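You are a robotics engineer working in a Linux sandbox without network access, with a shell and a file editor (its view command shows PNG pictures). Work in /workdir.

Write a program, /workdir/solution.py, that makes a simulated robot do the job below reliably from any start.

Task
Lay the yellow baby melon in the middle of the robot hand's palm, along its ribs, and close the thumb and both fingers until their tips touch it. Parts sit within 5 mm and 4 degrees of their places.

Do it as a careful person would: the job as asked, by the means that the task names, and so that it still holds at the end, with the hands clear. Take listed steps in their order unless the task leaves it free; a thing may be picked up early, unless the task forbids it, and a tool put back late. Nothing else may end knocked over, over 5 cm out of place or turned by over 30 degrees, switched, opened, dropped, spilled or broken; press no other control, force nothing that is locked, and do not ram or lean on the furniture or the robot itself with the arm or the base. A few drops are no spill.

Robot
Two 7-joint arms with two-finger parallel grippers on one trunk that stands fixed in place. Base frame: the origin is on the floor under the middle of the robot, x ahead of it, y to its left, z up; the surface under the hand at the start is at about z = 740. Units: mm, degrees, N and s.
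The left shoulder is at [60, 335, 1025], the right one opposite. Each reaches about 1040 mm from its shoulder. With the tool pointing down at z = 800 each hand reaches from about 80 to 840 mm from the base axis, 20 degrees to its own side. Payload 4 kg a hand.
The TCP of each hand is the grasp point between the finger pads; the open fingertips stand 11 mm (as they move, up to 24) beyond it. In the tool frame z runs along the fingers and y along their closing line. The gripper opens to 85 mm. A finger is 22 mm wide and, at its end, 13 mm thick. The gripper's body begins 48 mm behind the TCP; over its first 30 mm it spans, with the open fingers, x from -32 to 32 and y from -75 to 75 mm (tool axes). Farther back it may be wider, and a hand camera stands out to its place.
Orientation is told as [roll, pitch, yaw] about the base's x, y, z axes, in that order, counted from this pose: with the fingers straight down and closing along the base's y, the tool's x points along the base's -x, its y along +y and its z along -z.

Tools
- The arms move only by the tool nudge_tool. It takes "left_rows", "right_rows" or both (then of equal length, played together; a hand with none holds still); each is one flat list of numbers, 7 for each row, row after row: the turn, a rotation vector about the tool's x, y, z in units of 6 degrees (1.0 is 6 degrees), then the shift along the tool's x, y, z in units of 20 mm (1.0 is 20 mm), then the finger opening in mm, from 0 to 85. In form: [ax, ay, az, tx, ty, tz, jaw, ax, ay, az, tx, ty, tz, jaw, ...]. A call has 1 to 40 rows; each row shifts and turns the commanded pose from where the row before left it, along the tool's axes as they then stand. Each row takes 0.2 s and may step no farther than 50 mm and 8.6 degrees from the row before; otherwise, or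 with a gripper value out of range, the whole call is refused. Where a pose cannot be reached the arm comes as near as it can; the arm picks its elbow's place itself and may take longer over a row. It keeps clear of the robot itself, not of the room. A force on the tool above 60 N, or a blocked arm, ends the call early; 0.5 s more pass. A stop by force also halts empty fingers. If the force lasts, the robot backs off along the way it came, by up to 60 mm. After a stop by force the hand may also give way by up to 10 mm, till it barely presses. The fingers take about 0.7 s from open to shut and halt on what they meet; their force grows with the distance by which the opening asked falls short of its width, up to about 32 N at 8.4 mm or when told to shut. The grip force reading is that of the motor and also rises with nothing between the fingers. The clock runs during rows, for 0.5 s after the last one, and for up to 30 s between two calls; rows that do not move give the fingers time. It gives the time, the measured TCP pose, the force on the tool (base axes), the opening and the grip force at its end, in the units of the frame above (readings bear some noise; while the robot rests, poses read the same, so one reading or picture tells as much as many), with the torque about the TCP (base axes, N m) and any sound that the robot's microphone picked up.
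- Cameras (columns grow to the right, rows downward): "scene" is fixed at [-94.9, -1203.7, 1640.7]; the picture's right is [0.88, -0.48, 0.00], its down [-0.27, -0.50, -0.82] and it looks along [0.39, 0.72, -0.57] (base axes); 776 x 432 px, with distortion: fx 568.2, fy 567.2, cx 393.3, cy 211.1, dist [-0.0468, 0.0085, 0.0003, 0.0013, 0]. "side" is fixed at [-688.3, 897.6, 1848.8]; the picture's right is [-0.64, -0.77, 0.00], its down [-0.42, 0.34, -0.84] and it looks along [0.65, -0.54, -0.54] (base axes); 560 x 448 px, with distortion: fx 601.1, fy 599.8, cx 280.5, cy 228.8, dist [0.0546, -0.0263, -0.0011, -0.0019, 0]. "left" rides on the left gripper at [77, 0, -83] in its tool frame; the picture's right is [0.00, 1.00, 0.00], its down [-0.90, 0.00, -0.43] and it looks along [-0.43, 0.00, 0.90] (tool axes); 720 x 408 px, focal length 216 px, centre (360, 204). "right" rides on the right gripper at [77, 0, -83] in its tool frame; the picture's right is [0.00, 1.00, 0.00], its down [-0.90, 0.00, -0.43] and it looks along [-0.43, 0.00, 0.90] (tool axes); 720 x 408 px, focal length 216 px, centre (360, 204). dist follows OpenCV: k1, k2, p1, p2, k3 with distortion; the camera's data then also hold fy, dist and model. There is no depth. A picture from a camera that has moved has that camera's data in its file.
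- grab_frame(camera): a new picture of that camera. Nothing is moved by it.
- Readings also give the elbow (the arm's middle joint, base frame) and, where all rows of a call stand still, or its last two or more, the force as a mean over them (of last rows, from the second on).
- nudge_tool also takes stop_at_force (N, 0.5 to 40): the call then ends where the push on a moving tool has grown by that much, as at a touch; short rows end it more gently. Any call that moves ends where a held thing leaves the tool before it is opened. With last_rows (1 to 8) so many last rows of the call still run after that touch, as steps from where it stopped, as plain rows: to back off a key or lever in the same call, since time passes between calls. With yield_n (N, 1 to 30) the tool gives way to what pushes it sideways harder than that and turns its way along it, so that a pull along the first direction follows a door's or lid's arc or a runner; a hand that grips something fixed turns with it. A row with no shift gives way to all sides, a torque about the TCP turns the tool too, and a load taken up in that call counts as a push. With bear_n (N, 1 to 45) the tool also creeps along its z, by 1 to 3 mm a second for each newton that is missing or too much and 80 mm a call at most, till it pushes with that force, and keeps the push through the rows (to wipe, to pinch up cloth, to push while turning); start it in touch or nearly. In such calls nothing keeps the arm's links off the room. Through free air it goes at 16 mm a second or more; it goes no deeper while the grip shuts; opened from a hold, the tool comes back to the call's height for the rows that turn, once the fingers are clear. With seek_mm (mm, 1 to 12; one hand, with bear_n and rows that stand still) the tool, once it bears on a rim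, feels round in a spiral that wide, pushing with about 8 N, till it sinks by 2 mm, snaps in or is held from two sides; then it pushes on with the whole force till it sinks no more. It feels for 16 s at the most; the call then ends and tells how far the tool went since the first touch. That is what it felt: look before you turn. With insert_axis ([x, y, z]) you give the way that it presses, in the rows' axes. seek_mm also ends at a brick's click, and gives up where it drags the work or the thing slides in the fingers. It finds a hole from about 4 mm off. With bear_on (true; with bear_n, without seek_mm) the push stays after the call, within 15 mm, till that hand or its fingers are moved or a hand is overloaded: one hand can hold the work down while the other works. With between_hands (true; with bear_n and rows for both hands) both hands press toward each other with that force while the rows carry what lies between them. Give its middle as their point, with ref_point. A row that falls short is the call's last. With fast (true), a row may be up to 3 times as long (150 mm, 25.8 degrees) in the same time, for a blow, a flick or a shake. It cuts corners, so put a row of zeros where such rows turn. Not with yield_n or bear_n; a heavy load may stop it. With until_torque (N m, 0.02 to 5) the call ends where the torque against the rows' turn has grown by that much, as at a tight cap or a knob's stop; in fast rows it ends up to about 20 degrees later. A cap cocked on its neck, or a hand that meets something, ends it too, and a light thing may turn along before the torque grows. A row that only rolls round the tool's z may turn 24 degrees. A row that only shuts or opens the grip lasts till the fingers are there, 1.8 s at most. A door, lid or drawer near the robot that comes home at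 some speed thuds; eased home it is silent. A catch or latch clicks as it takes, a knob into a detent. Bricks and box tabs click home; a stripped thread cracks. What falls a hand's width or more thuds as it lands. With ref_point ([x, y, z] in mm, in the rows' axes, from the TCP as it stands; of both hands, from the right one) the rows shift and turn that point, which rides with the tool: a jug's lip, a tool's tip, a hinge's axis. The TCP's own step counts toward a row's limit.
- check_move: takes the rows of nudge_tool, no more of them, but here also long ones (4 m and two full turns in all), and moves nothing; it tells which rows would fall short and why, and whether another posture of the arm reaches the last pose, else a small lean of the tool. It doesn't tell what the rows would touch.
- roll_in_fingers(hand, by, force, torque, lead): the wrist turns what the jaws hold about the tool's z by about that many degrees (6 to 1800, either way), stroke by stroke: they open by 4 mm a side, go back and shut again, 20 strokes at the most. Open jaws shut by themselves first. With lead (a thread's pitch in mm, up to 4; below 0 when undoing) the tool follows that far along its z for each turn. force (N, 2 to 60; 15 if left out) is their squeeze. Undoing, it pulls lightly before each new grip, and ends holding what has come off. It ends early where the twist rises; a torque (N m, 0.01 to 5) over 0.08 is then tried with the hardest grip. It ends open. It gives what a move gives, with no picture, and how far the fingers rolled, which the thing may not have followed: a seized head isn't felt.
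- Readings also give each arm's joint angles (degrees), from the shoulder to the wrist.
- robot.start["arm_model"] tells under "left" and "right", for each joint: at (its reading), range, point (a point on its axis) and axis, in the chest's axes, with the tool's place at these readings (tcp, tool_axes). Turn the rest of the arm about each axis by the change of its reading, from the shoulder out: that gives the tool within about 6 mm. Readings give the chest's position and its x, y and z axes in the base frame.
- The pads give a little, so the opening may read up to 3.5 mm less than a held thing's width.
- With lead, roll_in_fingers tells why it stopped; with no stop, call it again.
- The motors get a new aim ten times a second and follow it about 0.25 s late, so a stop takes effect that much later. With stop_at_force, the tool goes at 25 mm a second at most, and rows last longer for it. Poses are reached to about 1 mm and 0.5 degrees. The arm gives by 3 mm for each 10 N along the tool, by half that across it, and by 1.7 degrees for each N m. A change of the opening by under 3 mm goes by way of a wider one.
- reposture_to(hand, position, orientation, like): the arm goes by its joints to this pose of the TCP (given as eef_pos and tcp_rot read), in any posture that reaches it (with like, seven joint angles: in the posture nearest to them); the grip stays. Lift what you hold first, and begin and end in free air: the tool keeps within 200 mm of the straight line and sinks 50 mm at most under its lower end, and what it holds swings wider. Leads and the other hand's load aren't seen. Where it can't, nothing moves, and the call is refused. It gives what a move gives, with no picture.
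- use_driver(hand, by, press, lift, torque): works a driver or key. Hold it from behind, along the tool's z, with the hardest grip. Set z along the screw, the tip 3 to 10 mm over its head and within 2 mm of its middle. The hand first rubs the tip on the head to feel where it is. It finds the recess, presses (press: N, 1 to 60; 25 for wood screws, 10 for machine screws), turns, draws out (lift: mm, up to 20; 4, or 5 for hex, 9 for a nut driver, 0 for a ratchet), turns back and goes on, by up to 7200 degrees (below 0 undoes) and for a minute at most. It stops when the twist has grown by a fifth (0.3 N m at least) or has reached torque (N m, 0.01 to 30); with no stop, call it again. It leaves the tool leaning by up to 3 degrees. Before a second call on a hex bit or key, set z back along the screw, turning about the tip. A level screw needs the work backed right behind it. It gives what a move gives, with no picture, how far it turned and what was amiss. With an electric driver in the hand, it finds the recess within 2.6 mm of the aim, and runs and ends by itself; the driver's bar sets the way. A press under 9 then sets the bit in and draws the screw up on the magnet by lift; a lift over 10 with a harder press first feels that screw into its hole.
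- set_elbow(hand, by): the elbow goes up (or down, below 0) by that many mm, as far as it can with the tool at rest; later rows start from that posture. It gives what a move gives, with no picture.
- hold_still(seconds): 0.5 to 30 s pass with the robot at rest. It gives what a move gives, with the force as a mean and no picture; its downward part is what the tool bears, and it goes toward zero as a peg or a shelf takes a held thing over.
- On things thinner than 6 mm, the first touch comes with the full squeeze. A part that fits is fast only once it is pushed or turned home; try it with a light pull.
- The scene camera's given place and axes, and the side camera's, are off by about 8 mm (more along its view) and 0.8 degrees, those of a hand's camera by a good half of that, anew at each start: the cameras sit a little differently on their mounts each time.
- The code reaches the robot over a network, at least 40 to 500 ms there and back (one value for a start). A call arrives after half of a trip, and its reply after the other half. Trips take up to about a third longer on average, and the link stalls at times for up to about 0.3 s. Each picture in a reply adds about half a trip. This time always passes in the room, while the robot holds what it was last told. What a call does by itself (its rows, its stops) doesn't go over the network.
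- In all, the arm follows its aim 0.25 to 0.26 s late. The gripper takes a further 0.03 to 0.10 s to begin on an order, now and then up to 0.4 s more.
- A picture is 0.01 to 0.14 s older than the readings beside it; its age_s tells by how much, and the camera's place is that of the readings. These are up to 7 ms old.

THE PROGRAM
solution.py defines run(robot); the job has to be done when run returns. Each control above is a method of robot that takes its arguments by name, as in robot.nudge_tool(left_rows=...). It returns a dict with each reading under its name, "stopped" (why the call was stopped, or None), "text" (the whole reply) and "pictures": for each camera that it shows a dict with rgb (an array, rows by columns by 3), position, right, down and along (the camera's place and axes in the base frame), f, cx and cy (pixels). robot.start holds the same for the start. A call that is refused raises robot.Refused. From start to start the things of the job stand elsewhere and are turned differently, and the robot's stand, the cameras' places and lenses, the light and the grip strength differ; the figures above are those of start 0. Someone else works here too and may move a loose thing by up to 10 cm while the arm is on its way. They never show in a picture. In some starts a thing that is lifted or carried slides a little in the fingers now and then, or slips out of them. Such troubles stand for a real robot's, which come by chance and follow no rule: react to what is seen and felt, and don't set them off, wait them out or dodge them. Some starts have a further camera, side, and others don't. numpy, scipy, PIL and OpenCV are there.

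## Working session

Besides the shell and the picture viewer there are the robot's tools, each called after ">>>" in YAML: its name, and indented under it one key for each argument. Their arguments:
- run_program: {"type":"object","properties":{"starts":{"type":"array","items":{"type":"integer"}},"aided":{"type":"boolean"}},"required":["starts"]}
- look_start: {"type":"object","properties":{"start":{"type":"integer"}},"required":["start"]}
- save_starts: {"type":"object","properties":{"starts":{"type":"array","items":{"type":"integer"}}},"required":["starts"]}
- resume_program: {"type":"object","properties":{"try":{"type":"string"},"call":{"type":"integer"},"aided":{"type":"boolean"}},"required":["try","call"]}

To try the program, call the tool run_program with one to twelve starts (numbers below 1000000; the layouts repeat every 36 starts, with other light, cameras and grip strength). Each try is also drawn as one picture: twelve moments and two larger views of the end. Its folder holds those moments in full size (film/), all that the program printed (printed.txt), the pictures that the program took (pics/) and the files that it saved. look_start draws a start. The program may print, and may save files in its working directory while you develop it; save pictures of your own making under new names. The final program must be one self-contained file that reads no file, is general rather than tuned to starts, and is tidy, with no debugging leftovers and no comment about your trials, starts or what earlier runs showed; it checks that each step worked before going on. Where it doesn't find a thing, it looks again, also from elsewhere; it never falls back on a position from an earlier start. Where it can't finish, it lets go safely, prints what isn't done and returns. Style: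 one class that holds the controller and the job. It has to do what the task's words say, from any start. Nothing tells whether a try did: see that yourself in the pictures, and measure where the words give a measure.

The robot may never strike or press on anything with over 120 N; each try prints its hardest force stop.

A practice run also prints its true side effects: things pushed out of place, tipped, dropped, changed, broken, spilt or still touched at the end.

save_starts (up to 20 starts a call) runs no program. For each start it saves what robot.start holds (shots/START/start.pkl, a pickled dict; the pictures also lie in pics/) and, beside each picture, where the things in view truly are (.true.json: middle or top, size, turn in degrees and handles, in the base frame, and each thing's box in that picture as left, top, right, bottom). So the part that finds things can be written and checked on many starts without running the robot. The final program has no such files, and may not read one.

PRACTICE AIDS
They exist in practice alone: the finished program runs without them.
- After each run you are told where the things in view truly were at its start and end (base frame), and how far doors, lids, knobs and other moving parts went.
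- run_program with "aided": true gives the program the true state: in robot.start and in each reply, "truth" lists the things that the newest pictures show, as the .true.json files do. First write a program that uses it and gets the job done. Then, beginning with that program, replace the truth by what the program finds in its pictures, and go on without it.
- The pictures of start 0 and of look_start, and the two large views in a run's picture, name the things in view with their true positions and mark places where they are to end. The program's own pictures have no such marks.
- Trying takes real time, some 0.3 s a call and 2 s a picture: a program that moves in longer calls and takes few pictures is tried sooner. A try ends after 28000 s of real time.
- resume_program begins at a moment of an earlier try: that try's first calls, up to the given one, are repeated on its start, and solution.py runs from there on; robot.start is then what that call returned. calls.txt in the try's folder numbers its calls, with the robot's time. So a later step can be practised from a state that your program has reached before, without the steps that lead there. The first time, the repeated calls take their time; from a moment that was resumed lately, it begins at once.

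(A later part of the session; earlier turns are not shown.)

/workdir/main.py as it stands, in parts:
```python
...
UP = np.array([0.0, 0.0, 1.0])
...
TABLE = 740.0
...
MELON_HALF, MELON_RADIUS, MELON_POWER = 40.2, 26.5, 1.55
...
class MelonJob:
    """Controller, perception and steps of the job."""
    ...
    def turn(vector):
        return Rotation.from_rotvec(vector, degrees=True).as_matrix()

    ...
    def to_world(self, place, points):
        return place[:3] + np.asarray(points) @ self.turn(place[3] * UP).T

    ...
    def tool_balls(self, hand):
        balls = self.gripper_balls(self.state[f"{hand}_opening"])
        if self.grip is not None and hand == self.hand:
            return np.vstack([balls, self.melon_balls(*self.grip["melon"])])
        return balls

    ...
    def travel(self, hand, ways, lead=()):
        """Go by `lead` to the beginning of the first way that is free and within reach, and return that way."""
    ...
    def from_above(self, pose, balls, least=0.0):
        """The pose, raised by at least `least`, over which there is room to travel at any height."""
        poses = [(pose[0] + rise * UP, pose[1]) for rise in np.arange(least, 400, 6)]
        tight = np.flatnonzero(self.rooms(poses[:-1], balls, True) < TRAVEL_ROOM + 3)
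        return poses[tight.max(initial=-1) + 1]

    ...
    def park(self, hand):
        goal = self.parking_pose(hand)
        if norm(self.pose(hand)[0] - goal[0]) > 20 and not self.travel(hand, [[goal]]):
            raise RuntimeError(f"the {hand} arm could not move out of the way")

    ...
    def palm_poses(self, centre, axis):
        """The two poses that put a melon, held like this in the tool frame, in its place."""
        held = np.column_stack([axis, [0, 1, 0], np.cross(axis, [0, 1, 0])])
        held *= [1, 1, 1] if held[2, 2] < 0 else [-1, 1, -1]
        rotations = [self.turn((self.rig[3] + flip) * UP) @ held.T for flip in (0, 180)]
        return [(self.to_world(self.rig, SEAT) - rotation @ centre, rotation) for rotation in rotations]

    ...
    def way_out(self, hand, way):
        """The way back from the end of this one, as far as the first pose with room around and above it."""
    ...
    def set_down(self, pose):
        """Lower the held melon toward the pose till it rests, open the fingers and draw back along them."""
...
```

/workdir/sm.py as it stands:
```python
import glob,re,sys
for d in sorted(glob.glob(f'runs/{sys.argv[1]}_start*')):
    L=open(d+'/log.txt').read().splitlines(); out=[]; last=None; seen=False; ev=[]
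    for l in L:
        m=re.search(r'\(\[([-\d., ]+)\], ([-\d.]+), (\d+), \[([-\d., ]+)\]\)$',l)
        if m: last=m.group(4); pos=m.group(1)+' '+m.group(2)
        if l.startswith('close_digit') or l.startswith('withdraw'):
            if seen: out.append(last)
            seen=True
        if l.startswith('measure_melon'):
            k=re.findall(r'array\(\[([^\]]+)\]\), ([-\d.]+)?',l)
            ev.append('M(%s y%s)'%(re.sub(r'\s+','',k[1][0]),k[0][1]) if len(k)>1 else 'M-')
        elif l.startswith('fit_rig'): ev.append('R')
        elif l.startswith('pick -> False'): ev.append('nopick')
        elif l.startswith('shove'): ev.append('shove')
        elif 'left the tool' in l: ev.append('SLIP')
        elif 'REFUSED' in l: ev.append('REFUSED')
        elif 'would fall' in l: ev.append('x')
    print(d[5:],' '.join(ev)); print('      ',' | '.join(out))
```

>>> run_program:
  starts: [183,193,196,199,202,208,210,212,214,187,184,206]
  aided: true

```text
start 183: the program ran to its end; ended at 284 s after 134 calls; force stops 0; side effects: none; picture: runs/028_start183/film.png
truly, at the start (base frame, mm): baby melon middle [439.0, 185.0, 767.0], turned 69.0 degrees; robot back finger middle [387.0, -200.0, 826.0], turned to -0.0 degrees (shut 0.0, open 96.0); robot front finger middle [352.0, -200.0, 826.0], turned to -0.0 degrees (shut 0.0, open 96.0); robot thumb middle [370.0, -40.0, 826.0], turned to -0.0 degrees (shut 0.0, open 96.0); melon rest middle [340.0, 130.0, 744.0], turned -90.0 degrees; leaflet middle [650.0, -273.0, 873.0], turned -70.0 degrees
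truly, at the end (base frame, mm): baby melon middle [370.0, -119.0, 851.0], turned -1.0 degrees; robot front finger middle [352.0, -161.0, 851.0], turned to 81.4 degrees (shut 0.0, open 96.0); robot back finger middle [387.0, -161.0, 851.0], turned to 81.4 degrees (shut 0.0, open 96.0)
truly, parts that move: robot back finger turns from 0 (shut) to 96 (open) degrees: -0 at the start, -0 to 81.6 on the way, 81.4 at the end; robot front finger turns from 0 (shut) to 96 (open) degrees: -0 at the start, -0 to 81.5 on the way, 81.4 at the end; robot thumb turns from 0 (shut) to 96 (open) degrees: -0 at the start, -0 to 80.7 on the way, 80.2 at the end
The melon lies in the palm, and the thumb and both fingers touch it.
t 284.1 calls 134 pics 16

start 193: the program ran to its end; ended at 293 s after 136 calls; force stops 0; side effects: none; picture: runs/028_start193/film.png
truly, at the start (base frame, mm): baby melon middle [381.0, -76.0, 767.0], turned -179.0 degrees; leaflet middle [636.0, -401.0, 873.0], turned -94.0 degrees; robot thumb middle [370.0, -140.0, 826.0], turned to -0.0 degrees (shut 0.0, open 96.0); robot back finger middle [388.0, -300.0, 826.0], turned to -0.0 degrees (shut 0.0, open 96.0); robot front finger middle [353.0, -300.0, 826.0], turned to -0.0 degrees (shut 0.0, open 96.0); melon rest middle [340.0, 30.0, 744.0], turned -90.0 degrees
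truly, at the end (base frame, mm): baby melon middle [372.0, -219.0, 851.0], turned -180.0 degrees; robot front finger middle [353.0, -261.0, 851.0], turned to 81.7 degrees (shut 0.0, open 96.0); robot back finger middle [388.0, -261.0, 851.0], turned to 80.9 degrees (shut 0.0, open 96.0); robot thumb middle [370.0, -178.0, 851.0], turned to 80.3 degrees (shut 0.0, open 96.0); leaflet middle [636.0, -401.0, 873.0], turned -94.0 degrees
truly, parts that move: robot thumb turns from 0 (shut) to 96 (open) degrees: -0 at the start, -0 to 80.7 on the way, 80.3 at the end; robot back finger turns from 0 (shut) to 96 (open) degrees: -0 at the start, -0 to 81.2 on the way, 80.9 at the end; robot front finger turns from 0 (shut) to 96 (open) degrees: -0 at the start, -0 to 82 on the way, 81.7 at the end
The melon lies in the palm, and the thumb and both fingers touch it.
t 292.7 calls 136 pics 16

start 196: the program ran to its end; ended at 281 s after 134 calls; force stops 0; side effects: none; picture: runs/028_start196/film.png
truly, at the start (base frame, mm): baby melon middle [455.0, 34.0, 767.0], turned -65.0 degrees; robot back finger middle [387.0, -250.0, 826.0], turned to -0.0 degrees (shut 0.0, open 96.0); robot front finger middle [352.0, -250.0, 826.0], turned to -0.0 degrees (shut 0.0, open 96.0); leaflet middle [603.0, -345.0, 873.0], turned -81.0 degrees; robot thumb middle [370.0, -90.0, 826.0], turned to -0.0 degrees (shut 0.0, open 96.0); melon rest middle [340.0, 80.0, 744.0], turned -90.0 degrees
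truly, at the end (base frame, mm): baby melon middle [367.0, -170.0, 851.0], turned 0.0 degrees; robot front finger middle [352.0, -212.0, 851.0], turned to 80.3 degrees (shut 0.0, open 96.0); robot back finger middle [387.0, -211.0, 851.0], turned to 81.1 degrees (shut 0.0, open 96.0); leaflet middle [603.0, -345.0, 873.0], turned -81.0 degrees; robot thumb middle [370.0, -129.0, 851.0], turned to 81.0 degrees (shut 0.0, open 96.0)
truly, parts that move: robot back finger turns from 0 (shut) to 96 (open) degrees: -0 at the start, -0 to 81.3 on the way, 81.1 at the end; robot front finger turns from 0 (shut) to 96 (open) degrees: -0 at the start, -0 to 80.5 on the way, 80.3 at the end; robot thumb turns from 0 (shut) to 96 (open) degrees: -0 at the start, -0 to 81.6 on the way, 81 at the end
The melon lies in the palm, and the thumb and both fingers touch it.
t 281.0 calls 134 pics 16

start 199: the program ran to its end; ended at 295 s after 137 calls; force stops 0; side effects: none; picture: runs/028_start199/film.png
truly, at the start (base frame, mm): baby melon middle [332.0, 118.0, 767.0], turned -2.0 degrees; robot back finger middle [387.0, -100.0, 826.0], turned to -0.0 degrees (shut 0.0, open 96.0); robot front finger middle [352.0, -100.0, 826.0], turned to -0.0 degrees (shut 0.0, open 96.0); robot thumb middle [370.0, 60.0, 826.0], turned to -0.0 degrees (shut 0.0, open 96.0); melon rest middle [340.0, 230.0, 744.0], turned -90.0 degrees; leaflet middle [617.0, -357.0, 873.0], turned -93.0 degrees
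truly, at the end (base frame, mm): baby melon middle [369.0, -19.0, 851.0], turned 0.0 degrees; leaflet middle [617.0, -357.0, 873.0], turned -93.0 degrees; melon rest middle [340.0, 230.0, 744.0], turned -90.0 degrees
truly, parts that move: robot back finger turns from 0 (shut) to 96 (open) degrees: -0 at the start, -0 to 81.7 on the way, 81.6 at the end; robot front finger turns from 0 (shut) to 96 (open) degrees: -0 at the start, -0 to 81.2 on the way, 81.2 at the end; robot thumb turns from 0 (shut) to 96 (open) degrees: -0 at the start, -0 to 80.4 on the way, 80.2 at the end
The melon lies in the palm, and the thumb and both fingers touch it.
t 295.0 calls 137 pics 16

start 202: the program ran to its end; ended at 307 s after 161 calls; force stops 0; side effects: none; picture: runs/028_start202/film.png
truly, at the start (base frame, mm): baby melon middle [480.0, 174.0, 767.0], turned 52.0 degrees; robot thumb middle [420.0, -90.0, 826.0], turned to -0.0 degrees (shut 0.0, open 96.0); robot back finger middle [437.0, -250.0, 826.0], turned to -0.0 degrees (shut 0.0, open 96.0); robot front finger middle [402.0, -250.0, 826.0], turned to -0.0 degrees (shut 0.0, open 96.0); melon rest middle [390.0, 80.0, 744.0], turned -90.0 degrees; leaflet middle [639.0, -422.0, 873.0], turned -69.0 degrees
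truly, at the end (base frame, mm): baby melon middle [420.0, -170.0, 850.0], turned 0.0 degrees; robot front finger middle [402.0, -211.0, 851.0], turned to 80.7 degrees (shut 0.0, open 96.0); robot back finger middle [437.0, -211.0, 851.0], turned to 81.0 degrees (shut 0.0, open 96.0); leaflet middle [639.0, -422.0, 873.0], turned -69.0 degrees; robot thumb middle [420.0, -129.0, 851.0], turned to 80.6 degrees (shut 0.0, open 96.0)
truly, parts that move: robot thumb turns from 0 (shut) to 96 (open) degrees: -0 at the start, -0 to 81 on the way, 80.6 at the end; robot back finger turns from 0 (shut) to 96 (open) degrees: -0 at the start, -0 to 81.2 on the way, 81 at the end; robot front finger turns from 0 (shut) to 96 (open) degrees: -0 at the start, -0 to 80.9 on the way, 80.7 at the end
Something stopped the gripper.
The melon lies in the palm, and the thumb and both fingers touch it.
t 307.1 calls 161 pics 23

start 208: the program ran to its end; ended at 350 s after 182 calls; force stops 0; side effects: none; picture: runs/028_start208/film.png
truly, at the start (base frame, mm): baby melon middle [300.0, 162.0, 767.0], turned -97.0 degrees; robot thumb middle [420.0, -90.0, 826.0], turned to -0.0 degrees (shut 0.0, open 96.0); robot back finger middle [438.0, -250.0, 826.0], turned to -0.0 degrees (shut 0.0, open 96.0); robot front finger middle [403.0, -250.0, 826.0], turned to -0.0 degrees (shut 0.0, open 96.0); melon rest middle [390.0, 80.0, 744.0], turned -90.0 degrees; leaflet middle [623.0, -364.0, 873.0], turned -79.0 degrees
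truly, at the end (base frame, mm): baby melon middle [421.0, -169.0, 851.0], turned -1.0 degrees; robot front finger middle [403.0, -211.0, 851.0], turned to 81.7 degrees (shut 0.0, open 96.0); robot back finger middle [438.0, -211.0, 851.0], turned to 81.6 degrees (shut 0.0, open 96.0); leaflet middle [623.0, -364.0, 873.0], turned -79.0 degrees; robot thumb middle [420.0, -128.0, 851.0], turned to 79.9 degrees (shut 0.0, open 96.0)
truly, parts that move: robot thumb turns from 0 (shut) to 96 (open) degrees: -0 at the start, -0 to 80.5 on the way, 79.9 at the end; robot back finger turns from 0 (shut) to 96 (open) degrees: -0 at the start, -0 to 81.8 on the way, 81.6 at the end; robot front finger turns from 0 (shut) to 96 (open) degrees: -0 at the start, -0 to 81.8 on the way, 81.7 at the end
The melon slipped out of the fingers.
The melon slipped out of the fingers.
The melon lies in the palm, and the thumb and both fingers touch it.
t 349.7 calls 182 pics 26

start 210: the program ran to its end; ended at 284 s after 145 calls; force stops 0; side effects: none; picture: runs/028_start210/film.png
truly, at the start (base frame, mm): baby melon middle [356.0, 114.0, 767.0], turned -110.0 degrees; robot back finger middle [437.0, -100.0, 826.0], turned to -0.0 degrees (shut 0.0, open 96.0); robot front finger middle [402.0, -100.0, 826.0], turned to -0.0 degrees (shut 0.0, open 96.0); robot thumb middle [420.0, 60.0, 826.0], turned to -0.0 degrees (shut 0.0, open 96.0); leaflet middle [703.0, -161.0, 873.0], turned -72.0 degrees; melon rest middle [390.0, 230.0, 744.0], turned -90.0 degrees
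truly, at the end (base frame, mm): baby melon middle [419.0, -20.0, 851.0], turned 1.0 degrees; melon rest middle [390.0, 230.0, 744.0], turned -90.0 degrees
truly, parts that move: robot back finger turns from 0 (shut) to 96 (open) degrees: -0 at the start, -0 to 81.7 on the way, 81.5 at the end; robot front finger turns from 0 (shut) to 96 (open) degrees: -0 at the start, -0 to 80.8 on the way, 80.7 at the end; robot thumb turns from 0 (shut) to 96 (open) degrees: -0 at the start, -0 to 80.8 on the way, 80.5 at the end
The melon lies in the palm, and the thumb and both fingers touch it.
t 283.7 calls 145 pics 16

start 212: the program ran to its end; ended at 275 s after 139 calls; force stops 0; side effects: none; picture: runs/028_start212/film.png
truly, at the start (base frame, mm): baby melon middle [427.0, 160.0, 766.0], turned 148.0 degrees; robot back finger middle [437.0, -150.0, 826.0], turned to -0.0 degrees (shut 0.0, open 96.0); robot front finger middle [402.0, -150.0, 826.0], turned to -0.0 degrees (shut 0.0, open 96.0); leaflet middle [626.0, -223.0, 873.0], turned -96.0 degrees; robot thumb middle [420.0, 10.0, 826.0], turned to -0.0 degrees (shut 0.0, open 96.0); melon rest middle [325.0, 82.0, 744.0], turned -88.0 degrees
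truly, at the end (base frame, mm): baby melon middle [419.0, -69.0, 850.0], turned 0.0 degrees; robot front finger middle [402.0, -111.0, 851.0], turned to 81.2 degrees (shut 0.0, open 96.0)
truly, parts that move: robot back finger turns from 0 (shut) to 96 (open) degrees: -0 at the start, -0 to 82.1 on the way, 81.7 at the end; robot front finger turns from 0 (shut) to 96 (open) degrees: -0 at the start, -0 to 81.7 on the way, 81.2 at the end; robot thumb turns from 0 (shut) to 96 (open) degrees: -0 at the start, -0 to 80 on the way, 79.9 at the end
The melon lies in the palm, and the thumb and both fingers touch it.
t 275.0 calls 139 pics 16

start 214: the program ran to its end; ended at 332 s after 165 calls; force stops 0; side effects: none; picture: runs/028_start214/film.png
truly, at the start (base frame, mm): baby melon middle [629.0, 39.0, 767.0], turned -128.0 degrees; robot back finger middle [487.0, -200.0, 826.0], turned to -0.0 degrees (shut 0.0, open 96.0); robot front finger middle [452.0, -200.0, 826.0], turned to -0.0 degrees (shut 0.0, open 96.0); robot thumb middle [470.0, -40.0, 826.0], turned to -0.0 degrees (shut 0.0, open 96.0); leaflet middle [726.0, -297.0, 873.0], turned -72.0 degrees; melon rest middle [440.0, 130.0, 744.0], turned -90.0 degrees
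truly, at the end (base frame, mm): baby melon middle [469.0, -121.0, 851.0], turned -179.0 degrees; robot front finger middle [452.0, -161.0, 851.0], turned to 80.4 degrees (shut 0.0, open 96.0); robot back finger middle [487.0, -161.0, 851.0], turned to 81.0 degrees (shut 0.0, open 96.0)
truly, parts that move: robot back finger turns from 0 (shut) to 96 (open) degrees: -0 at the start, -0 to 81.2 on the way, 81 at the end; robot front finger turns from 0 (shut) to 96 (open) degrees: -0 at the start, -0 to 80.5 on the way, 80.4 at the end; robot thumb turns from 0 (shut) to 96 (open) degrees: -0 at the start, -0 to 81.5 on the way, 81 at the end
The melon is not where it was.
The melon lies in the palm, and the thumb and both fingers touch it.
t 332.2 calls 165 pics 24

start 187: the program ran to its end; ended at 302 s after 147 calls; force stops 0; side effects: none; picture: runs/028_start187/film.png
truly, at the start (base frame, mm): baby melon middle [251.0, 206.0, 767.0], turned 78.0 degrees; robot thumb middle [370.0, 10.0, 826.0], turned to -0.0 degrees (shut 0.0, open 96.0); robot back finger middle [387.0, -150.0, 826.0], turned to -0.0 degrees (shut 0.0, open 96.0); robot front finger middle [352.0, -150.0, 826.0], turned to -0.0 degrees (shut 0.0, open 96.0); melon rest middle [340.0, 180.0, 744.0], turned -90.0 degrees; leaflet middle [647.0, -315.0, 873.0], turned -88.0 degrees
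truly, at the end (base frame, mm): baby melon middle [371.0, -71.0, 851.0], turned 0.0 degrees; leaflet middle [647.0, -315.0, 873.0], turned -88.0 degrees; robot front finger middle [352.0, -111.0, 851.0], turned to 80.7 degrees (shut 0.0, open 96.0); robot back finger middle [387.0, -111.0, 851.0], turned to 80.4 degrees (shut 0.0, open 96.0)
truly, parts that move: robot thumb turns from 0 (shut) to 96 (open) degrees: -0 at the start, -0 to 81.7 on the way, 81 at the end; robot back finger turns from 0 (shut) to 96 (open) degrees: -0 at the start, -0 to 80.7 on the way, 80.4 at the end; robot front finger turns from 0 (shut) to 96 (open) degrees: -0 at the start, -0 to 81 on the way, 80.7 at the end
The melon lies in the palm, and the thumb and both fingers touch it.
t 302.1 calls 147 pics 16

start 184: the program ran to its end; ended at 287 s after 139 calls; force stops 0; side effects: none; picture: runs/028_start184/film.png
truly, at the start (base frame, mm): baby melon middle [246.0, 12.0, 767.0], turned 83.0 degrees; leaflet middle [681.0, -428.0, 873.0], turned -103.0 degrees; robot back finger middle [387.0, -250.0, 826.0], turned to -0.0 degrees (shut 0.0, open 96.0); robot front finger middle [352.0, -250.0, 826.0], turned to -0.0 degrees (shut 0.0, open 96.0); robot thumb middle [370.0, -90.0, 826.0], turned to -0.0 degrees (shut 0.0, open 96.0); melon rest middle [340.0, 80.0, 744.0], turned -90.0 degrees
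truly, at the end (base frame, mm): baby melon middle [369.0, -170.0, 851.0], turned -1.0 degrees; robot front finger middle [352.0, -211.0, 851.0], turned to 81.0 degrees (shut 0.0, open 96.0); robot back finger middle [387.0, -211.0, 851.0], turned to 81.2 degrees (shut 0.0, open 96.0); robot thumb middle [370.0, -129.0, 851.0], turned to 80.5 degrees (shut 0.0, open 96.0); leaflet middle [681.0, -428.0, 873.0], turned -103.0 degrees
truly, parts that move: robot back finger turns from 0 (shut) to 96 (open) degrees: -0 at the start, -0 to 81.3 on the way, 81.2 at the end; robot front finger turns from 0 (shut) to 96 (open) degrees: -0 at the start, -0 to 81.1 on the way, 81 at the end; robot thumb turns from 0 (shut) to 96 (open) degrees: -0 at the start, -0 to 81.2 on the way, 80.5 at the end
The melon lies in the palm, and the thumb and both fingers touch it.
t 286.7 calls 139 pics 16

start 206: the program ran to its end; ended at 329 s after 167 calls; force stops 0; side effects: none; picture: runs/028_start206/film.png
truly, at the start (base frame, mm): baby melon middle [330.0, 124.0, 767.0], turned -14.0 degrees; robot front finger middle [402.0, -250.0, 826.0], turned to -0.0 degrees (shut 0.0, open 96.0); robot back finger middle [437.0, -250.0, 826.0], turned to -0.0 degrees (shut 0.0, open 96.0); robot thumb middle [420.0, -90.0, 826.0], turned to -0.0 degrees (shut 0.0, open 96.0); melon rest middle [390.0, 80.0, 744.0], turned -90.0 degrees; leaflet middle [725.0, -326.0, 873.0], turned -84.0 degrees
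truly, at the end (base frame, mm): baby melon middle [420.0, -170.0, 851.0], turned 0.0 degrees; robot front finger middle [402.0, -211.0, 851.0], turned to 80.5 degrees (shut 0.0, open 96.0); robot back finger middle [437.0, -211.0, 851.0], turned to 80.9 degrees (shut 0.0, open 96.0); robot thumb middle [420.0, -129.0, 851.0], turned to 81.0 degrees (shut 0.0, open 96.0)
truly, parts that move: robot front finger turns from 0 (shut) to 96 (open) degrees: -0 at the start, -0 to 80.5 on the way, 80.5 at the end; robot back finger turns from 0 (shut) to 96 (open) degrees: -0 at the start, -0 to 81.1 on the way, 80.9 at the end; robot thumb turns from 0 (shut) to 96 (open) degrees: -0 at the start, -0 to 81.7 on the way, 81 at the end
The melon does not lie right in the palm yet.
The melon lies in the palm, and the thumb and both fingers touch it.
t 328.8 calls 167 pics 21
```

```bash
cd /workdir && cp main.py solution.py && python sm.py 028 && grep -n -B8 -A8 "pick -> False" runs/028_start202/log.txt | cut -c1-260; echo; grep -n -A6 "^lay$" runs/028_start208/log.txt | cut -c1-300
```

```text
028_start183 R R R R R M(67.5,305.7,25.5 y-110.8) M(0.8,0.6,109.9 y178.5) M(0.6,1.,109.7 y178.1)
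       80.7, -0.0, -0.0 | 80.2, 81.5, -0.0 | 79.9, 81.5, 81.6 | 80.2, 81.4, 81.4
028_start184 R R R R R M(-123.3,182.8,25.6 y83.0) M(-0.1,0.3,109.5 y178.9) M(-0.,0.4,109.4 y-0.2)
       81.2, -0.0, -0.0 | 80.6, 81.1, -0.0 | 80.4, 81.1, 81.3 | 80.5, 81.0, 81.2
028_start187 R R R R R M(-116.6,277.1,26. y-101.5) M(1.4,-1.5,109.7 y0.5) M(1.5,-0.5,109.5 y0.4)
       81.6, -0.0, -0.0 | 81.0, 81.0, -0.0 | 80.7, 81.0, 80.7 | 81.0, 80.7, 80.4
028_start193 R R R R R M(11.2,144.,25. y0.5) M(2.2,0.8,109.4 y-0.3) M(2.5,0.3,109.1 y-179.9)
       80.7, -0.0, -0.0 | 80.2, 82.0, -0.0 | 79.9, 82.0, 81.2 | 80.3, 81.7, 80.9
028_start196 R R R R R M(84.9,204.2,25.1 y115.0) M(-2.2,-1.,108.9 y178.9) M(-1.9,-0.2,109.1 y-1.0)
       81.6, -0.0, -0.0 | 81.0, 80.4, -0.0 | 80.7, 80.4, 81.3 | 81.0, 80.3, 81.1
028_start199 R R R R R M(-37.6,138.4,25.2 y-1.7) M(-0.7,1.,109.4 y0.6) M(-0.8,0.7,109.6 y-178.7)
       80.4, -0.0, -0.0 | 80.2, 81.2, -0.0 | 80.1, 81.2, 81.7 | 80.2, 81.2, 81.6
028_start202 R R R R R M(60.8,344.8,25.4 y-128.3) nopick M(99.1,297.,25.7 y57.8) M(0.4,0.4,109.7 y-0.1) M(0.4,0.1,109.7 y179.7)
       81.0, -0.0, -0.0 | 80.6, 80.9, -0.0 | 80.3, 80.9, 81.2 | 80.6, 80.7, 81.0
028_start206 R R R R R M(-87.9,294.8,25.4 y-13.2) M(3.3,-0.7,109.9 y0.1) M(0.6,-1.3,109.9 y0.3) M(0.5,-0.4,109.6 y1.6)
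       81.6, -0.0, -0.0 | 81.2, 80.5, -0.0 | 80.8, 80.5, 81.0 | 81.0, 80.5, 80.9
028_start208 R R R R R M(-120.1,331.7,25.7 y83.0) SLIP M(94.4,107.,26.1 y-2.5) SLIP M(94.5,101.,26. y178.1) M(1.,0.8,109.6 y179.5) M(1.,1.1,109.7 y-179.8)
       80.5, -0.0, -0.0 | 80.0, 81.8, -0.0 | 79.7, 81.8, 81.7 | 79.9, 81.7, 81.6
028_start210 R R R R R M(-63.2,134.4,25.7 y70.6) M(-0.6,0.4,109.8 y-178.9) M(-0.5,0.6,109.5 y1.9)
       80.8, -0.0, -0.0 | 80.6, 80.8, -0.0 | 80.3, 80.8, 81.6 | 80.5, 80.7, 81.5
028_start212 R R R R R M(6.9,230.5,25.7 y148.2) M(-0.3,1.8,109.5 y-0.4) M(-0.5,1.,109.9 y-1.2)
       79.9, -0.0, -0.0 | 79.6, 81.6, -0.0 | 79.5, 81.5, 82.0 | 79.9, 81.2, 81.7
028_start214 R R R R R M(159.8,158.4,25. y-128.5) nopick M(127.1,77.7,25.5 y-114.6) M(-0.2,-0.7,109.5 y-0.0) M(-0.4,-0.3,109.7 y-179.7)
       81.4, -0.0, -0.0 | 81.2, 80.5, -0.0 | 80.7, 80.5, 81.2 | 81.0, 80.4, 81.0
40-     33 t 77.7 l 4 [466.9, 211.0, 911.1] [11.2, -11.2, -117.5] F [-0.7, -0.3, 0.3] o 72.1 j [-15, 23, -27, 110, -5, 41, -70] e 1412   ([480.0, 174.0, 767.0], 52.0, 1, [-0.0, -0.0, -0.0])
41-     check every row is in reach
42-     35 t 79.5 l 5 [478.8, 174.1, 861.3] [0.1, 0.4, -128.2] F [0.4, 0.4, 0.0] o 72.1 j [9, 32, -18, 102, 13, 48, -84] e 1380   ([480.0, 174.0, 767.0], 52.0, 1, [-0.0, -0.0, -0.0])
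43-     36 t 80.6 l 2 [480.3, 173.5, 860.8] [0.0, -0.5, -128.2] F [-1.1, -0.8, 0.1] o 72.1 j [7, 33, -19, 101, 13, 48, -84] e 1379   ([480.0, 174.0, 767.0], 52.0, 1, [-0.0, -0.0, -0.0])
44-     pic 9 ([480.0, 174.0, 767.0], 52.0, 1, [-0.0, -0.0, -0.0])
45-still_there -> True
46-     38 t 84.4 l 19 [480.9, 174.9, 804.6] [0.0, 0.0, -128.7] F [0.2, -0.4, 0.8] o 72.1 j [9, 38, -16, 104, 16, 40, -86] e 1355 stopped in row 14 (left hand): the force on the tool changed  ([518.0, 127.0, 766.0], 58.0, 159, [-0.0, -0.0, -0.0])
47-     39 t 86.5 l 7 [479.6, 173.0, 861.3] [0.0, 0.0, -128.2] F [-0.1, 0.4, -0.2] o 72.1 j [8, 33, -18, 101, 13, 48, -84] e 1380   ([519.0, 127.0, 766.0], 58.0, 159, [-0.0, -0.0, -0.0])
48:pick -> False
49-     40 t 88.2 l 4 [479.6, 173.0, 861.2] [0.0, 0.0, -128.2] F [-1.2, 0.3, 0.1] o 85.0 j [8, 33, -18, 101, 13, 48, -84] e 1380   ([519.0, 127.0, 766.0], 58.0, 159, [-0.0, -0.0, -0.0])
50-     check every row is in reach
51-     42 t 90.1 l 5 [465.1, 212.8, 909.6] [11.6, -10.7, -117.1] F [0.3, 0.1, -0.2] o 85.0 j [-14, 23, -26, 112, -6, 40, -69] e 1413   ([519.0, 127.0, 766.0], 58.0, 159, [-0.0, -0.0, -0.0])
52-     pic 10 ([519.0, 127.0, 766.0], 58.0, 159, [-0.0, -0.0, -0.0])
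53-     check every row is in reach
54-     45 t 94.1 l 14 [424.1, 196.3, 904.2] [0.4, 23.9, 159.2] F [-0.8, -0.1, 0.3] o 85.0 j [-10, 13, -34, 132, 29, 15, -28] e 1436   ([519.0, 127.0, 766.0], 58.0, 159, [-0.0, -0.0, -0.0])
55-     pic 11 ([519.0, 127.0, 766.0], 58.0, 159, [-0.0, -0.0, -0.0])
56-     check every row is in reach

51:lay
52-     check every row is in reach
53-     42 t 92.6 r 34 [505.2, -86.0, 878.0] [-0.1, -0.2, 0.0] F [-0.9, 0.1, -0.3] o 0.0 j [-4, 54, -65, 87, 50, 72, 112] e 1280 stopped in row 34 (right hand): the held thing left the tool  ([514.0, -63.0, 767.0], -2.0, 1, [-0.0, -0.0, -0.0])
54-lay -> None
55-     43 t 96.0 r 14 [504.7, -85.1, 929.3] [-0.1, -0.2, -0.1] F [0.5, 0.2, 0.7] o 0.0 j [-5, 50, -67, 83, 46, 78, 115] e 1299   ([514.0, -63.0, 767.0], -2.0, 1, [-0.0, -0.0, -0.0])
56-     44 t 98.2 r 4 [505.0, -84.8, 929.6] [-0.1, -0.3, -0.1] F [-1.0, -0.4, 0.1] o 84.8 j [-5, 50, -67, 83, 46, 78, 115] e 1299   ([514.0, -63.0, 767.0], -2.0, 1, [-0.0, -0.0, -0.0])
57-     check every row is in reach
--
79:lay
80-     check every row is in reach
81-     63 t 129.8 r 33 [515.9, -63.1, 911.5] [-0.1, 0.2, 177.5] F [-0.1, 0.6, 2.5] o 0.0 j [15, 39, -27, 80, 19, 65, -47] e 1350 stopped in row 18 (right hand): the held thing left the tool  ([513.0, -69.0, 767.0], -2.0, 2, [-0.0, -0.0, -0.0])
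82-lay -> None
83-     64 t 132.4 r 10 [515.1, -63.5, 927.7] [0.0, 0.0, 177.5] F [0.3, -1.4, -0.2] o 0.0 j [15, 38, -27, 79, 18, 67, -47] e 1356   ([514.0, -69.0, 767.0], -2.0, 1, [-0.0, -0.0, -0.0])
84-     65 t 134.7 r 4 [515.1, -63.5, 927.8] [0.0, 0.0, 177.5] F [0.2, -0.3, 1.9] o 85.4 j [15, 38, -27, 79, 18, 67, -47] e 1356   ([514.0, -69.0, 767.0], -2.0, 1, [-0.0, -0.0, -0.0])
85-     check every row is in reach
--
107:lay
108-     check every row is in reach
109-     84 t 170.1 r 30 [420.7, -170.3, 879.5] [-0.1, -0.2, 179.7] F [-0.3, -0.6, -0.5] o 53.9 j [4, 27, -26, 110, 16, 47, -39] e 1402   ([420.0, -170.0, 875.0], -1.0, 1, [-0.0, -0.0, -0.0])
110-     85 t 171.1 r 2 [420.4, -171.1, 874.3] [0.2, 0.3, -179.8] F [-0.6, -0.4, -1.5] o 53.9 j [5, 27, -26, 111, 16, 46, -40] e 1403   ([420.0, -171.0, 870.0], 0.0, 1, [-0.0, -0.0, -0.0])
111-     86 t 172.1 r 2 [420.1, -170.0, 872.3] [0.2, 0.3, -179.7] F [0.2, 0.3, -0.9] o 53.9 j [5, 27, -26, 111, 17, 46, -40] e 1402   ([420.0, -170.0, 868.0], 0.0, 1, [-0.0, -0.0, -0.0])
112-     87 t 176.6 r 27 [421.3, -169.3, 855.4] [-0.3, 0.4, 179.7] F [-0.3, 0.1, 0.1] o 53.9 j [5, 29, -26, 112, 19, 42, -42] e 1393 stopped in row 19 (right hand): the force on the tool change  ([420.0, -169.0, 851.0], 0.0, 1, [-0.0, -0.0, -0.0])
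113-     88 t 178.3 r 4 [421.3, -169.3, 855.4] [-0.3, 0.4, 179.7] F [-0.2, -0.4, 0.1] o 72.3 j [5, 29, -26, 112, 19, 42, -42] e 1396   ([421.0, -169.0, 851.0], -1.0, 1, [-0.0, -0.0, -0.0])
```

View /workdir/runs/028_start208/film.png

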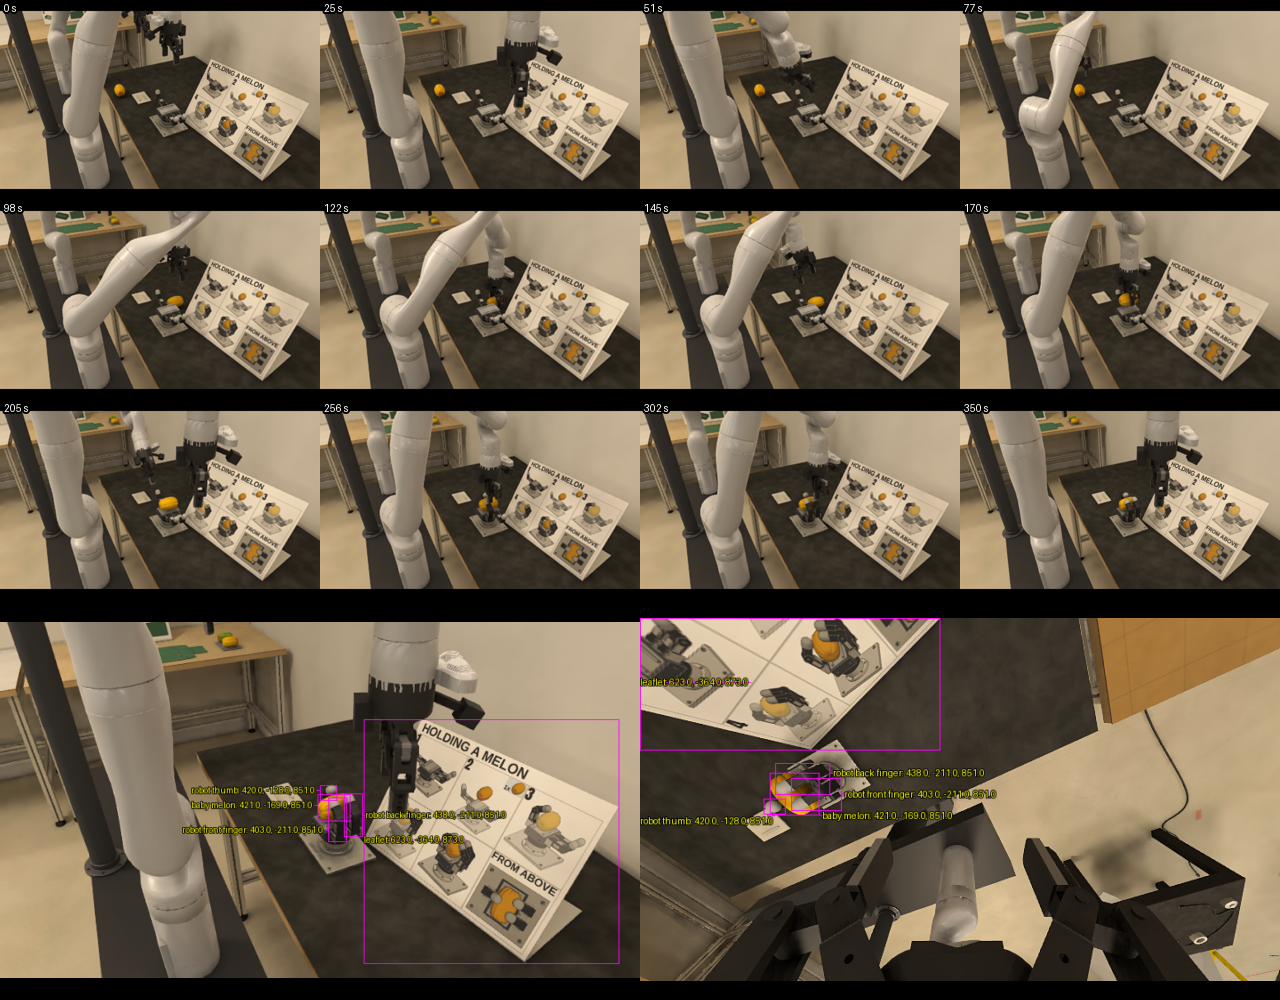

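```bash
cd /workdir && cat runs/027_start771903/printed.txt | head; cat > plat.py <<'E'

_lay = MelonJob.lay
def lay(self):
    if getattr(self, "staged", False):
        return _lay(self)
    self.staged = True
    centre, axis = self.grip["melon"]
    balls = self.tool_balls(self.hand)
    y = self.rig[1] + 40
    spot = np.array([132.0, y, TABLE + MELON_RADIUS])
    rots = [self.turn(yaw * UP) @ r for yaw in (int(self.rig[0]) % 90, 0, 45, 90) for _, r in self.palm_poses(centre, axis)]
    goals = [(spot - r @ centre, r) for r in rots]
    way = self.travel(self.hand, [[self.from_above(g, balls, 24), g] for g in goals], self.way_out(self.hand, self.grip["way"]))
    print("staged", way is not None and way[-1][0].round())
    if way is None:
        return _lay(self)
    self.set_down(way[-1])
    self.park(self.hand)
    return self.to_world(self.rig, [-60, 60, MELON_RADIUS])
MelonJob.lay = lay
_close = MelonJob.close_hand
def close(self): raise RuntimeError("seated, test over")
MelonJob.close_hand = close
E
cat main.py dev.py plat.py > solution.py
```

```text
The melon is not where it was.
The melon slipped out of the fingers.
Stopped: the melon was not found. Not done: lay the melon in the palm, close the thumb, close the front finger, close the back finger.
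```

>>> run_program:
  starts: [27,19,26,5,18,9]
  aided: true

```text
start 27: the program ran to its end; ended at 160 s after 81 calls; force stops 0; side effects: none; picture: runs/029_start27/film.png
truly, at the start (base frame, mm): baby melon middle [259.0, 143.0, 767.0], turned -97.0 degrees; robot back finger middle [387.0, -200.0, 826.0], turned to -0.0 degrees (shut 0.0, open 96.0); robot front finger middle [352.0, -200.0, 826.0], turned to -0.0 degrees (shut 0.0, open 96.0); robot thumb middle [370.0, -40.0, 826.0], turned to -0.0 degrees (shut 0.0, open 96.0); melon rest middle [340.0, 130.0, 744.0], turned -90.0 degrees
truly, at the end (base frame, mm): baby melon middle [370.0, -120.0, 851.0], turned -180.0 degrees; robot front finger middle [352.0, -200.0, 826.0], turned to -0.0 degrees (shut 0.0, open 96.0); robot back finger middle [387.0, -200.0, 826.0], turned to -0.0 degrees (shut 0.0, open 96.0)
truly, parts that move: robot back finger turns from 0 (shut) to 96 (open) degrees: -0 at the start, -0 to -0 on the way, -0 at the end; robot front finger turns from 0 (shut) to 96 (open) degrees: -0 at the start, -0 to -0 on the way, -0 at the end; robot thumb turns from 0 (shut) to 96 (open) degrees: -0 at the start, -0 to -0 on the way, -0 at the end
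staged False
The melon slipped out of the fingers.
Stopped: seated, test over. Not done: close the thumb, close the front finger, close the back finger.
t 160.0 calls 81 pics 18

start 19: the program ran to its end; ended at 213 s after 103 calls; force stops 0; side effects: none; picture: runs/029_start19/film.png
truly, at the start (base frame, mm): baby melon middle [332.0, 118.0, 767.0], turned -2.0 degrees; robot back finger middle [387.0, -100.0, 826.0], turned to -0.0 degrees (shut 0.0, open 96.0); robot front finger middle [352.0, -100.0, 826.0], turned to -0.0 degrees (shut 0.0, open 96.0); robot thumb middle [370.0, 60.0, 826.0], turned to -0.0 degrees (shut 0.0, open 96.0); leaflet middle [617.0, -357.0, 873.0], turned -93.0 degrees; melon rest middle [340.0, 230.0, 744.0], turned -90.0 degrees
truly, at the end (base frame, mm): baby melon middle [370.0, -19.0, 851.0], turned -179.0 degrees; leaflet middle [617.0, -357.0, 873.0], turned -93.0 degrees; melon rest middle [340.0, 230.0, 744.0], turned -90.0 degrees
truly, parts that move: robot back finger turns from 0 (shut) to 96 (open) degrees: -0 at the start, -0 to -0 on the way, -0 at the end; robot front finger turns from 0 (shut) to 96 (open) degrees: -0 at the start, -0 to -0 on the way, -0 at the end; robot thumb turns from 0 (shut) to 96 (open) degrees: -0 at the start, -0 to -0 on the way, -0 at the end
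staged [132.  20. 772.]
Stopped: seated, test over. Not done: close the thumb, close the front finger, close the back finger.
t 213.2 calls 103 pics 21

start 26: the program ran to its end; ended at 161 s after 85 calls; force stops 0; side effects: none; picture: runs/029_start26/film.png
truly, at the start (base frame, mm): baby melon middle [330.0, 124.0, 767.0], turned -14.0 degrees; robot front finger middle [402.0, -250.0, 826.0], turned to -0.0 degrees (shut 0.0, open 96.0); robot back finger middle [437.0, -250.0, 826.0], turned to -0.0 degrees (shut 0.0, open 96.0); robot thumb middle [420.0, -90.0, 826.0], turned to -0.0 degrees (shut 0.0, open 96.0); melon rest middle [390.0, 80.0, 744.0], turned -90.0 degrees; leaflet middle [725.0, -326.0, 873.0], turned -84.0 degrees
truly, at the end (base frame, mm): baby melon middle [418.0, -170.0, 851.0], turned 1.0 degrees; robot front finger middle [402.0, -250.0, 826.0], turned to -0.0 degrees (shut 0.0, open 96.0); robot back finger middle [437.0, -250.0, 826.0], turned to -0.0 degrees (shut 0.0, open 96.0)
truly, parts that move: robot front finger turns from 0 (shut) to 96 (open) degrees: -0 at the start, -0 to -0 on the way, -0 at the end; robot back finger turns from 0 (shut) to 96 (open) degrees: -0 at the start, -0 to -0 on the way, -0 at the end; robot thumb turns from 0 (shut) to 96 (open) degrees: -0 at the start, -0 to -0 on the way, -0 at the end
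staged False
The melon does not lie right in the palm yet.
Stopped: seated, test over. Not done: close the thumb, close the front finger, close the back finger.
t 160.7 calls 85 pics 18

start 5: the program ran to its end; ended at 196 s after 97 calls; force stops 0; side effects: none; picture: runs/029_start5/film.png
truly, at the start (base frame, mm): baby melon middle [274.0, 30.0, 767.0], turned -131.0 degrees; robot back finger middle [387.0, -250.0, 826.0], turned to -0.0 degrees (shut 0.0, open 96.0); robot front finger middle [352.0, -250.0, 826.0], turned to -0.0 degrees (shut 0.0, open 96.0); robot thumb middle [370.0, -90.0, 826.0], turned to -0.0 degrees (shut 0.0, open 96.0); melon rest middle [340.0, 80.0, 744.0], turned -90.0 degrees; leaflet middle [712.0, -428.0, 873.0], turned -107.0 degrees
truly, at the end (base frame, mm): baby melon middle [372.0, -172.0, 851.0], turned 1.0 degrees; robot front finger middle [352.0, -250.0, 826.0], turned to -0.0 degrees (shut 0.0, open 96.0); robot back finger middle [387.0, -250.0, 826.0], turned to -0.0 degrees (shut 0.0, open 96.0)
truly, parts that move: robot back finger turns from 0 (shut) to 96 (open) degrees: -0 at the start, -0 to -0 on the way, -0 at the end; robot front finger turns from 0 (shut) to 96 (open) degrees: -0 at the start, -0 to -0 on the way, -0 at the end; robot thumb turns from 0 (shut) to 96 (open) degrees: -0 at the start, -0 to -0 on the way, -0 at the end
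staged [ 131. -131.  772.]
Stopped: seated, test over. Not done: close the thumb, close the front finger, close the back finger.
t 196.4 calls 97 pics 21

start 18: the program ran to its end; ended at 233 s after 123 calls; force stops 0; side effects: none; picture: runs/029_start18/film.png
truly, at the start (base frame, mm): baby melon middle [336.0, 135.0, 767.0], turned -95.0 degrees; robot back finger middle [438.0, -100.0, 826.0], turned to -0.0 degrees (shut 0.0, open 96.0); robot front finger middle [403.0, -100.0, 826.0], turned to -0.0 degrees (shut 0.0, open 96.0); robot thumb middle [420.0, 60.0, 826.0], turned to -0.0 degrees (shut 0.0, open 96.0); melon rest middle [390.0, 230.0, 744.0], turned -90.0 degrees; leaflet middle [749.0, -283.0, 873.0], turned -108.0 degrees
truly, at the end (base frame, mm): baby melon middle [417.0, -20.0, 850.0], turned 1.0 degrees; melon rest middle [390.0, 230.0, 744.0], turned -90.0 degrees
truly, parts that move: robot back finger turns from 0 (shut) to 96 (open) degrees: -0 at the start, -0 to -0 on the way, -0 at the end; robot front finger turns from 0 (shut) to 96 (open) degrees: -0 at the start, -0 to -0 on the way, -0 at the end; robot thumb turns from 0 (shut) to 96 (open) degrees: -0 at the start, -0 to -0 on the way, -0 at the end
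The melon is not where it was.
staged [133.  21. 771.]
Stopped: seated, test over. Not done: close the thumb, close the front finger, close the back finger.
t 232.6 calls 123 pics 28

start 9: the program ran to its end; ended at 279 s after 151 calls; force stops 0; side effects: none; picture: runs/029_start9/film.png
truly, at the start (base frame, mm): baby melon middle [556.0, 148.0, 767.0], turned 44.0 degrees; robot front finger middle [452.0, -150.0, 826.0], turned to -0.0 degrees (shut 0.0, open 96.0); robot back finger middle [487.0, -150.0, 826.0], turned to -0.0 degrees (shut 0.0, open 96.0); robot thumb middle [470.0, 10.0, 826.0], turned to -0.0 degrees (shut 0.0, open 96.0); melon rest middle [440.0, 180.0, 744.0], turned -90.0 degrees
truly, at the end (base frame, mm): baby melon middle [470.0, -72.0, 851.0], turned -180.0 degrees; robot front finger middle [452.0, -150.0, 826.0], turned to -0.0 degrees (shut 0.0, open 96.0); robot back finger middle [487.0, -150.0, 826.0], turned to -0.0 degrees (shut 0.0, open 96.0)
truly, parts that move: robot front finger turns from 0 (shut) to 96 (open) degrees: -0 at the start, -0 to -0 on the way, -0 at the end; robot back finger turns from 0 (shut) to 96 (open) degrees: -0 at the start, -0 to -0 on the way, -0 at the end; robot thumb turns from 0 (shut) to 96 (open) degrees: -0 at the start, -0 to -0 on the way, -0 at the end
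The melon is not where it was.
staged [132. -30. 771.]
The melon does not lie right in the palm yet.
Stopped: seated, test over. Not done: close the thumb, close the front finger, close the back finger.
t 279.1 calls 151 pics 34
```

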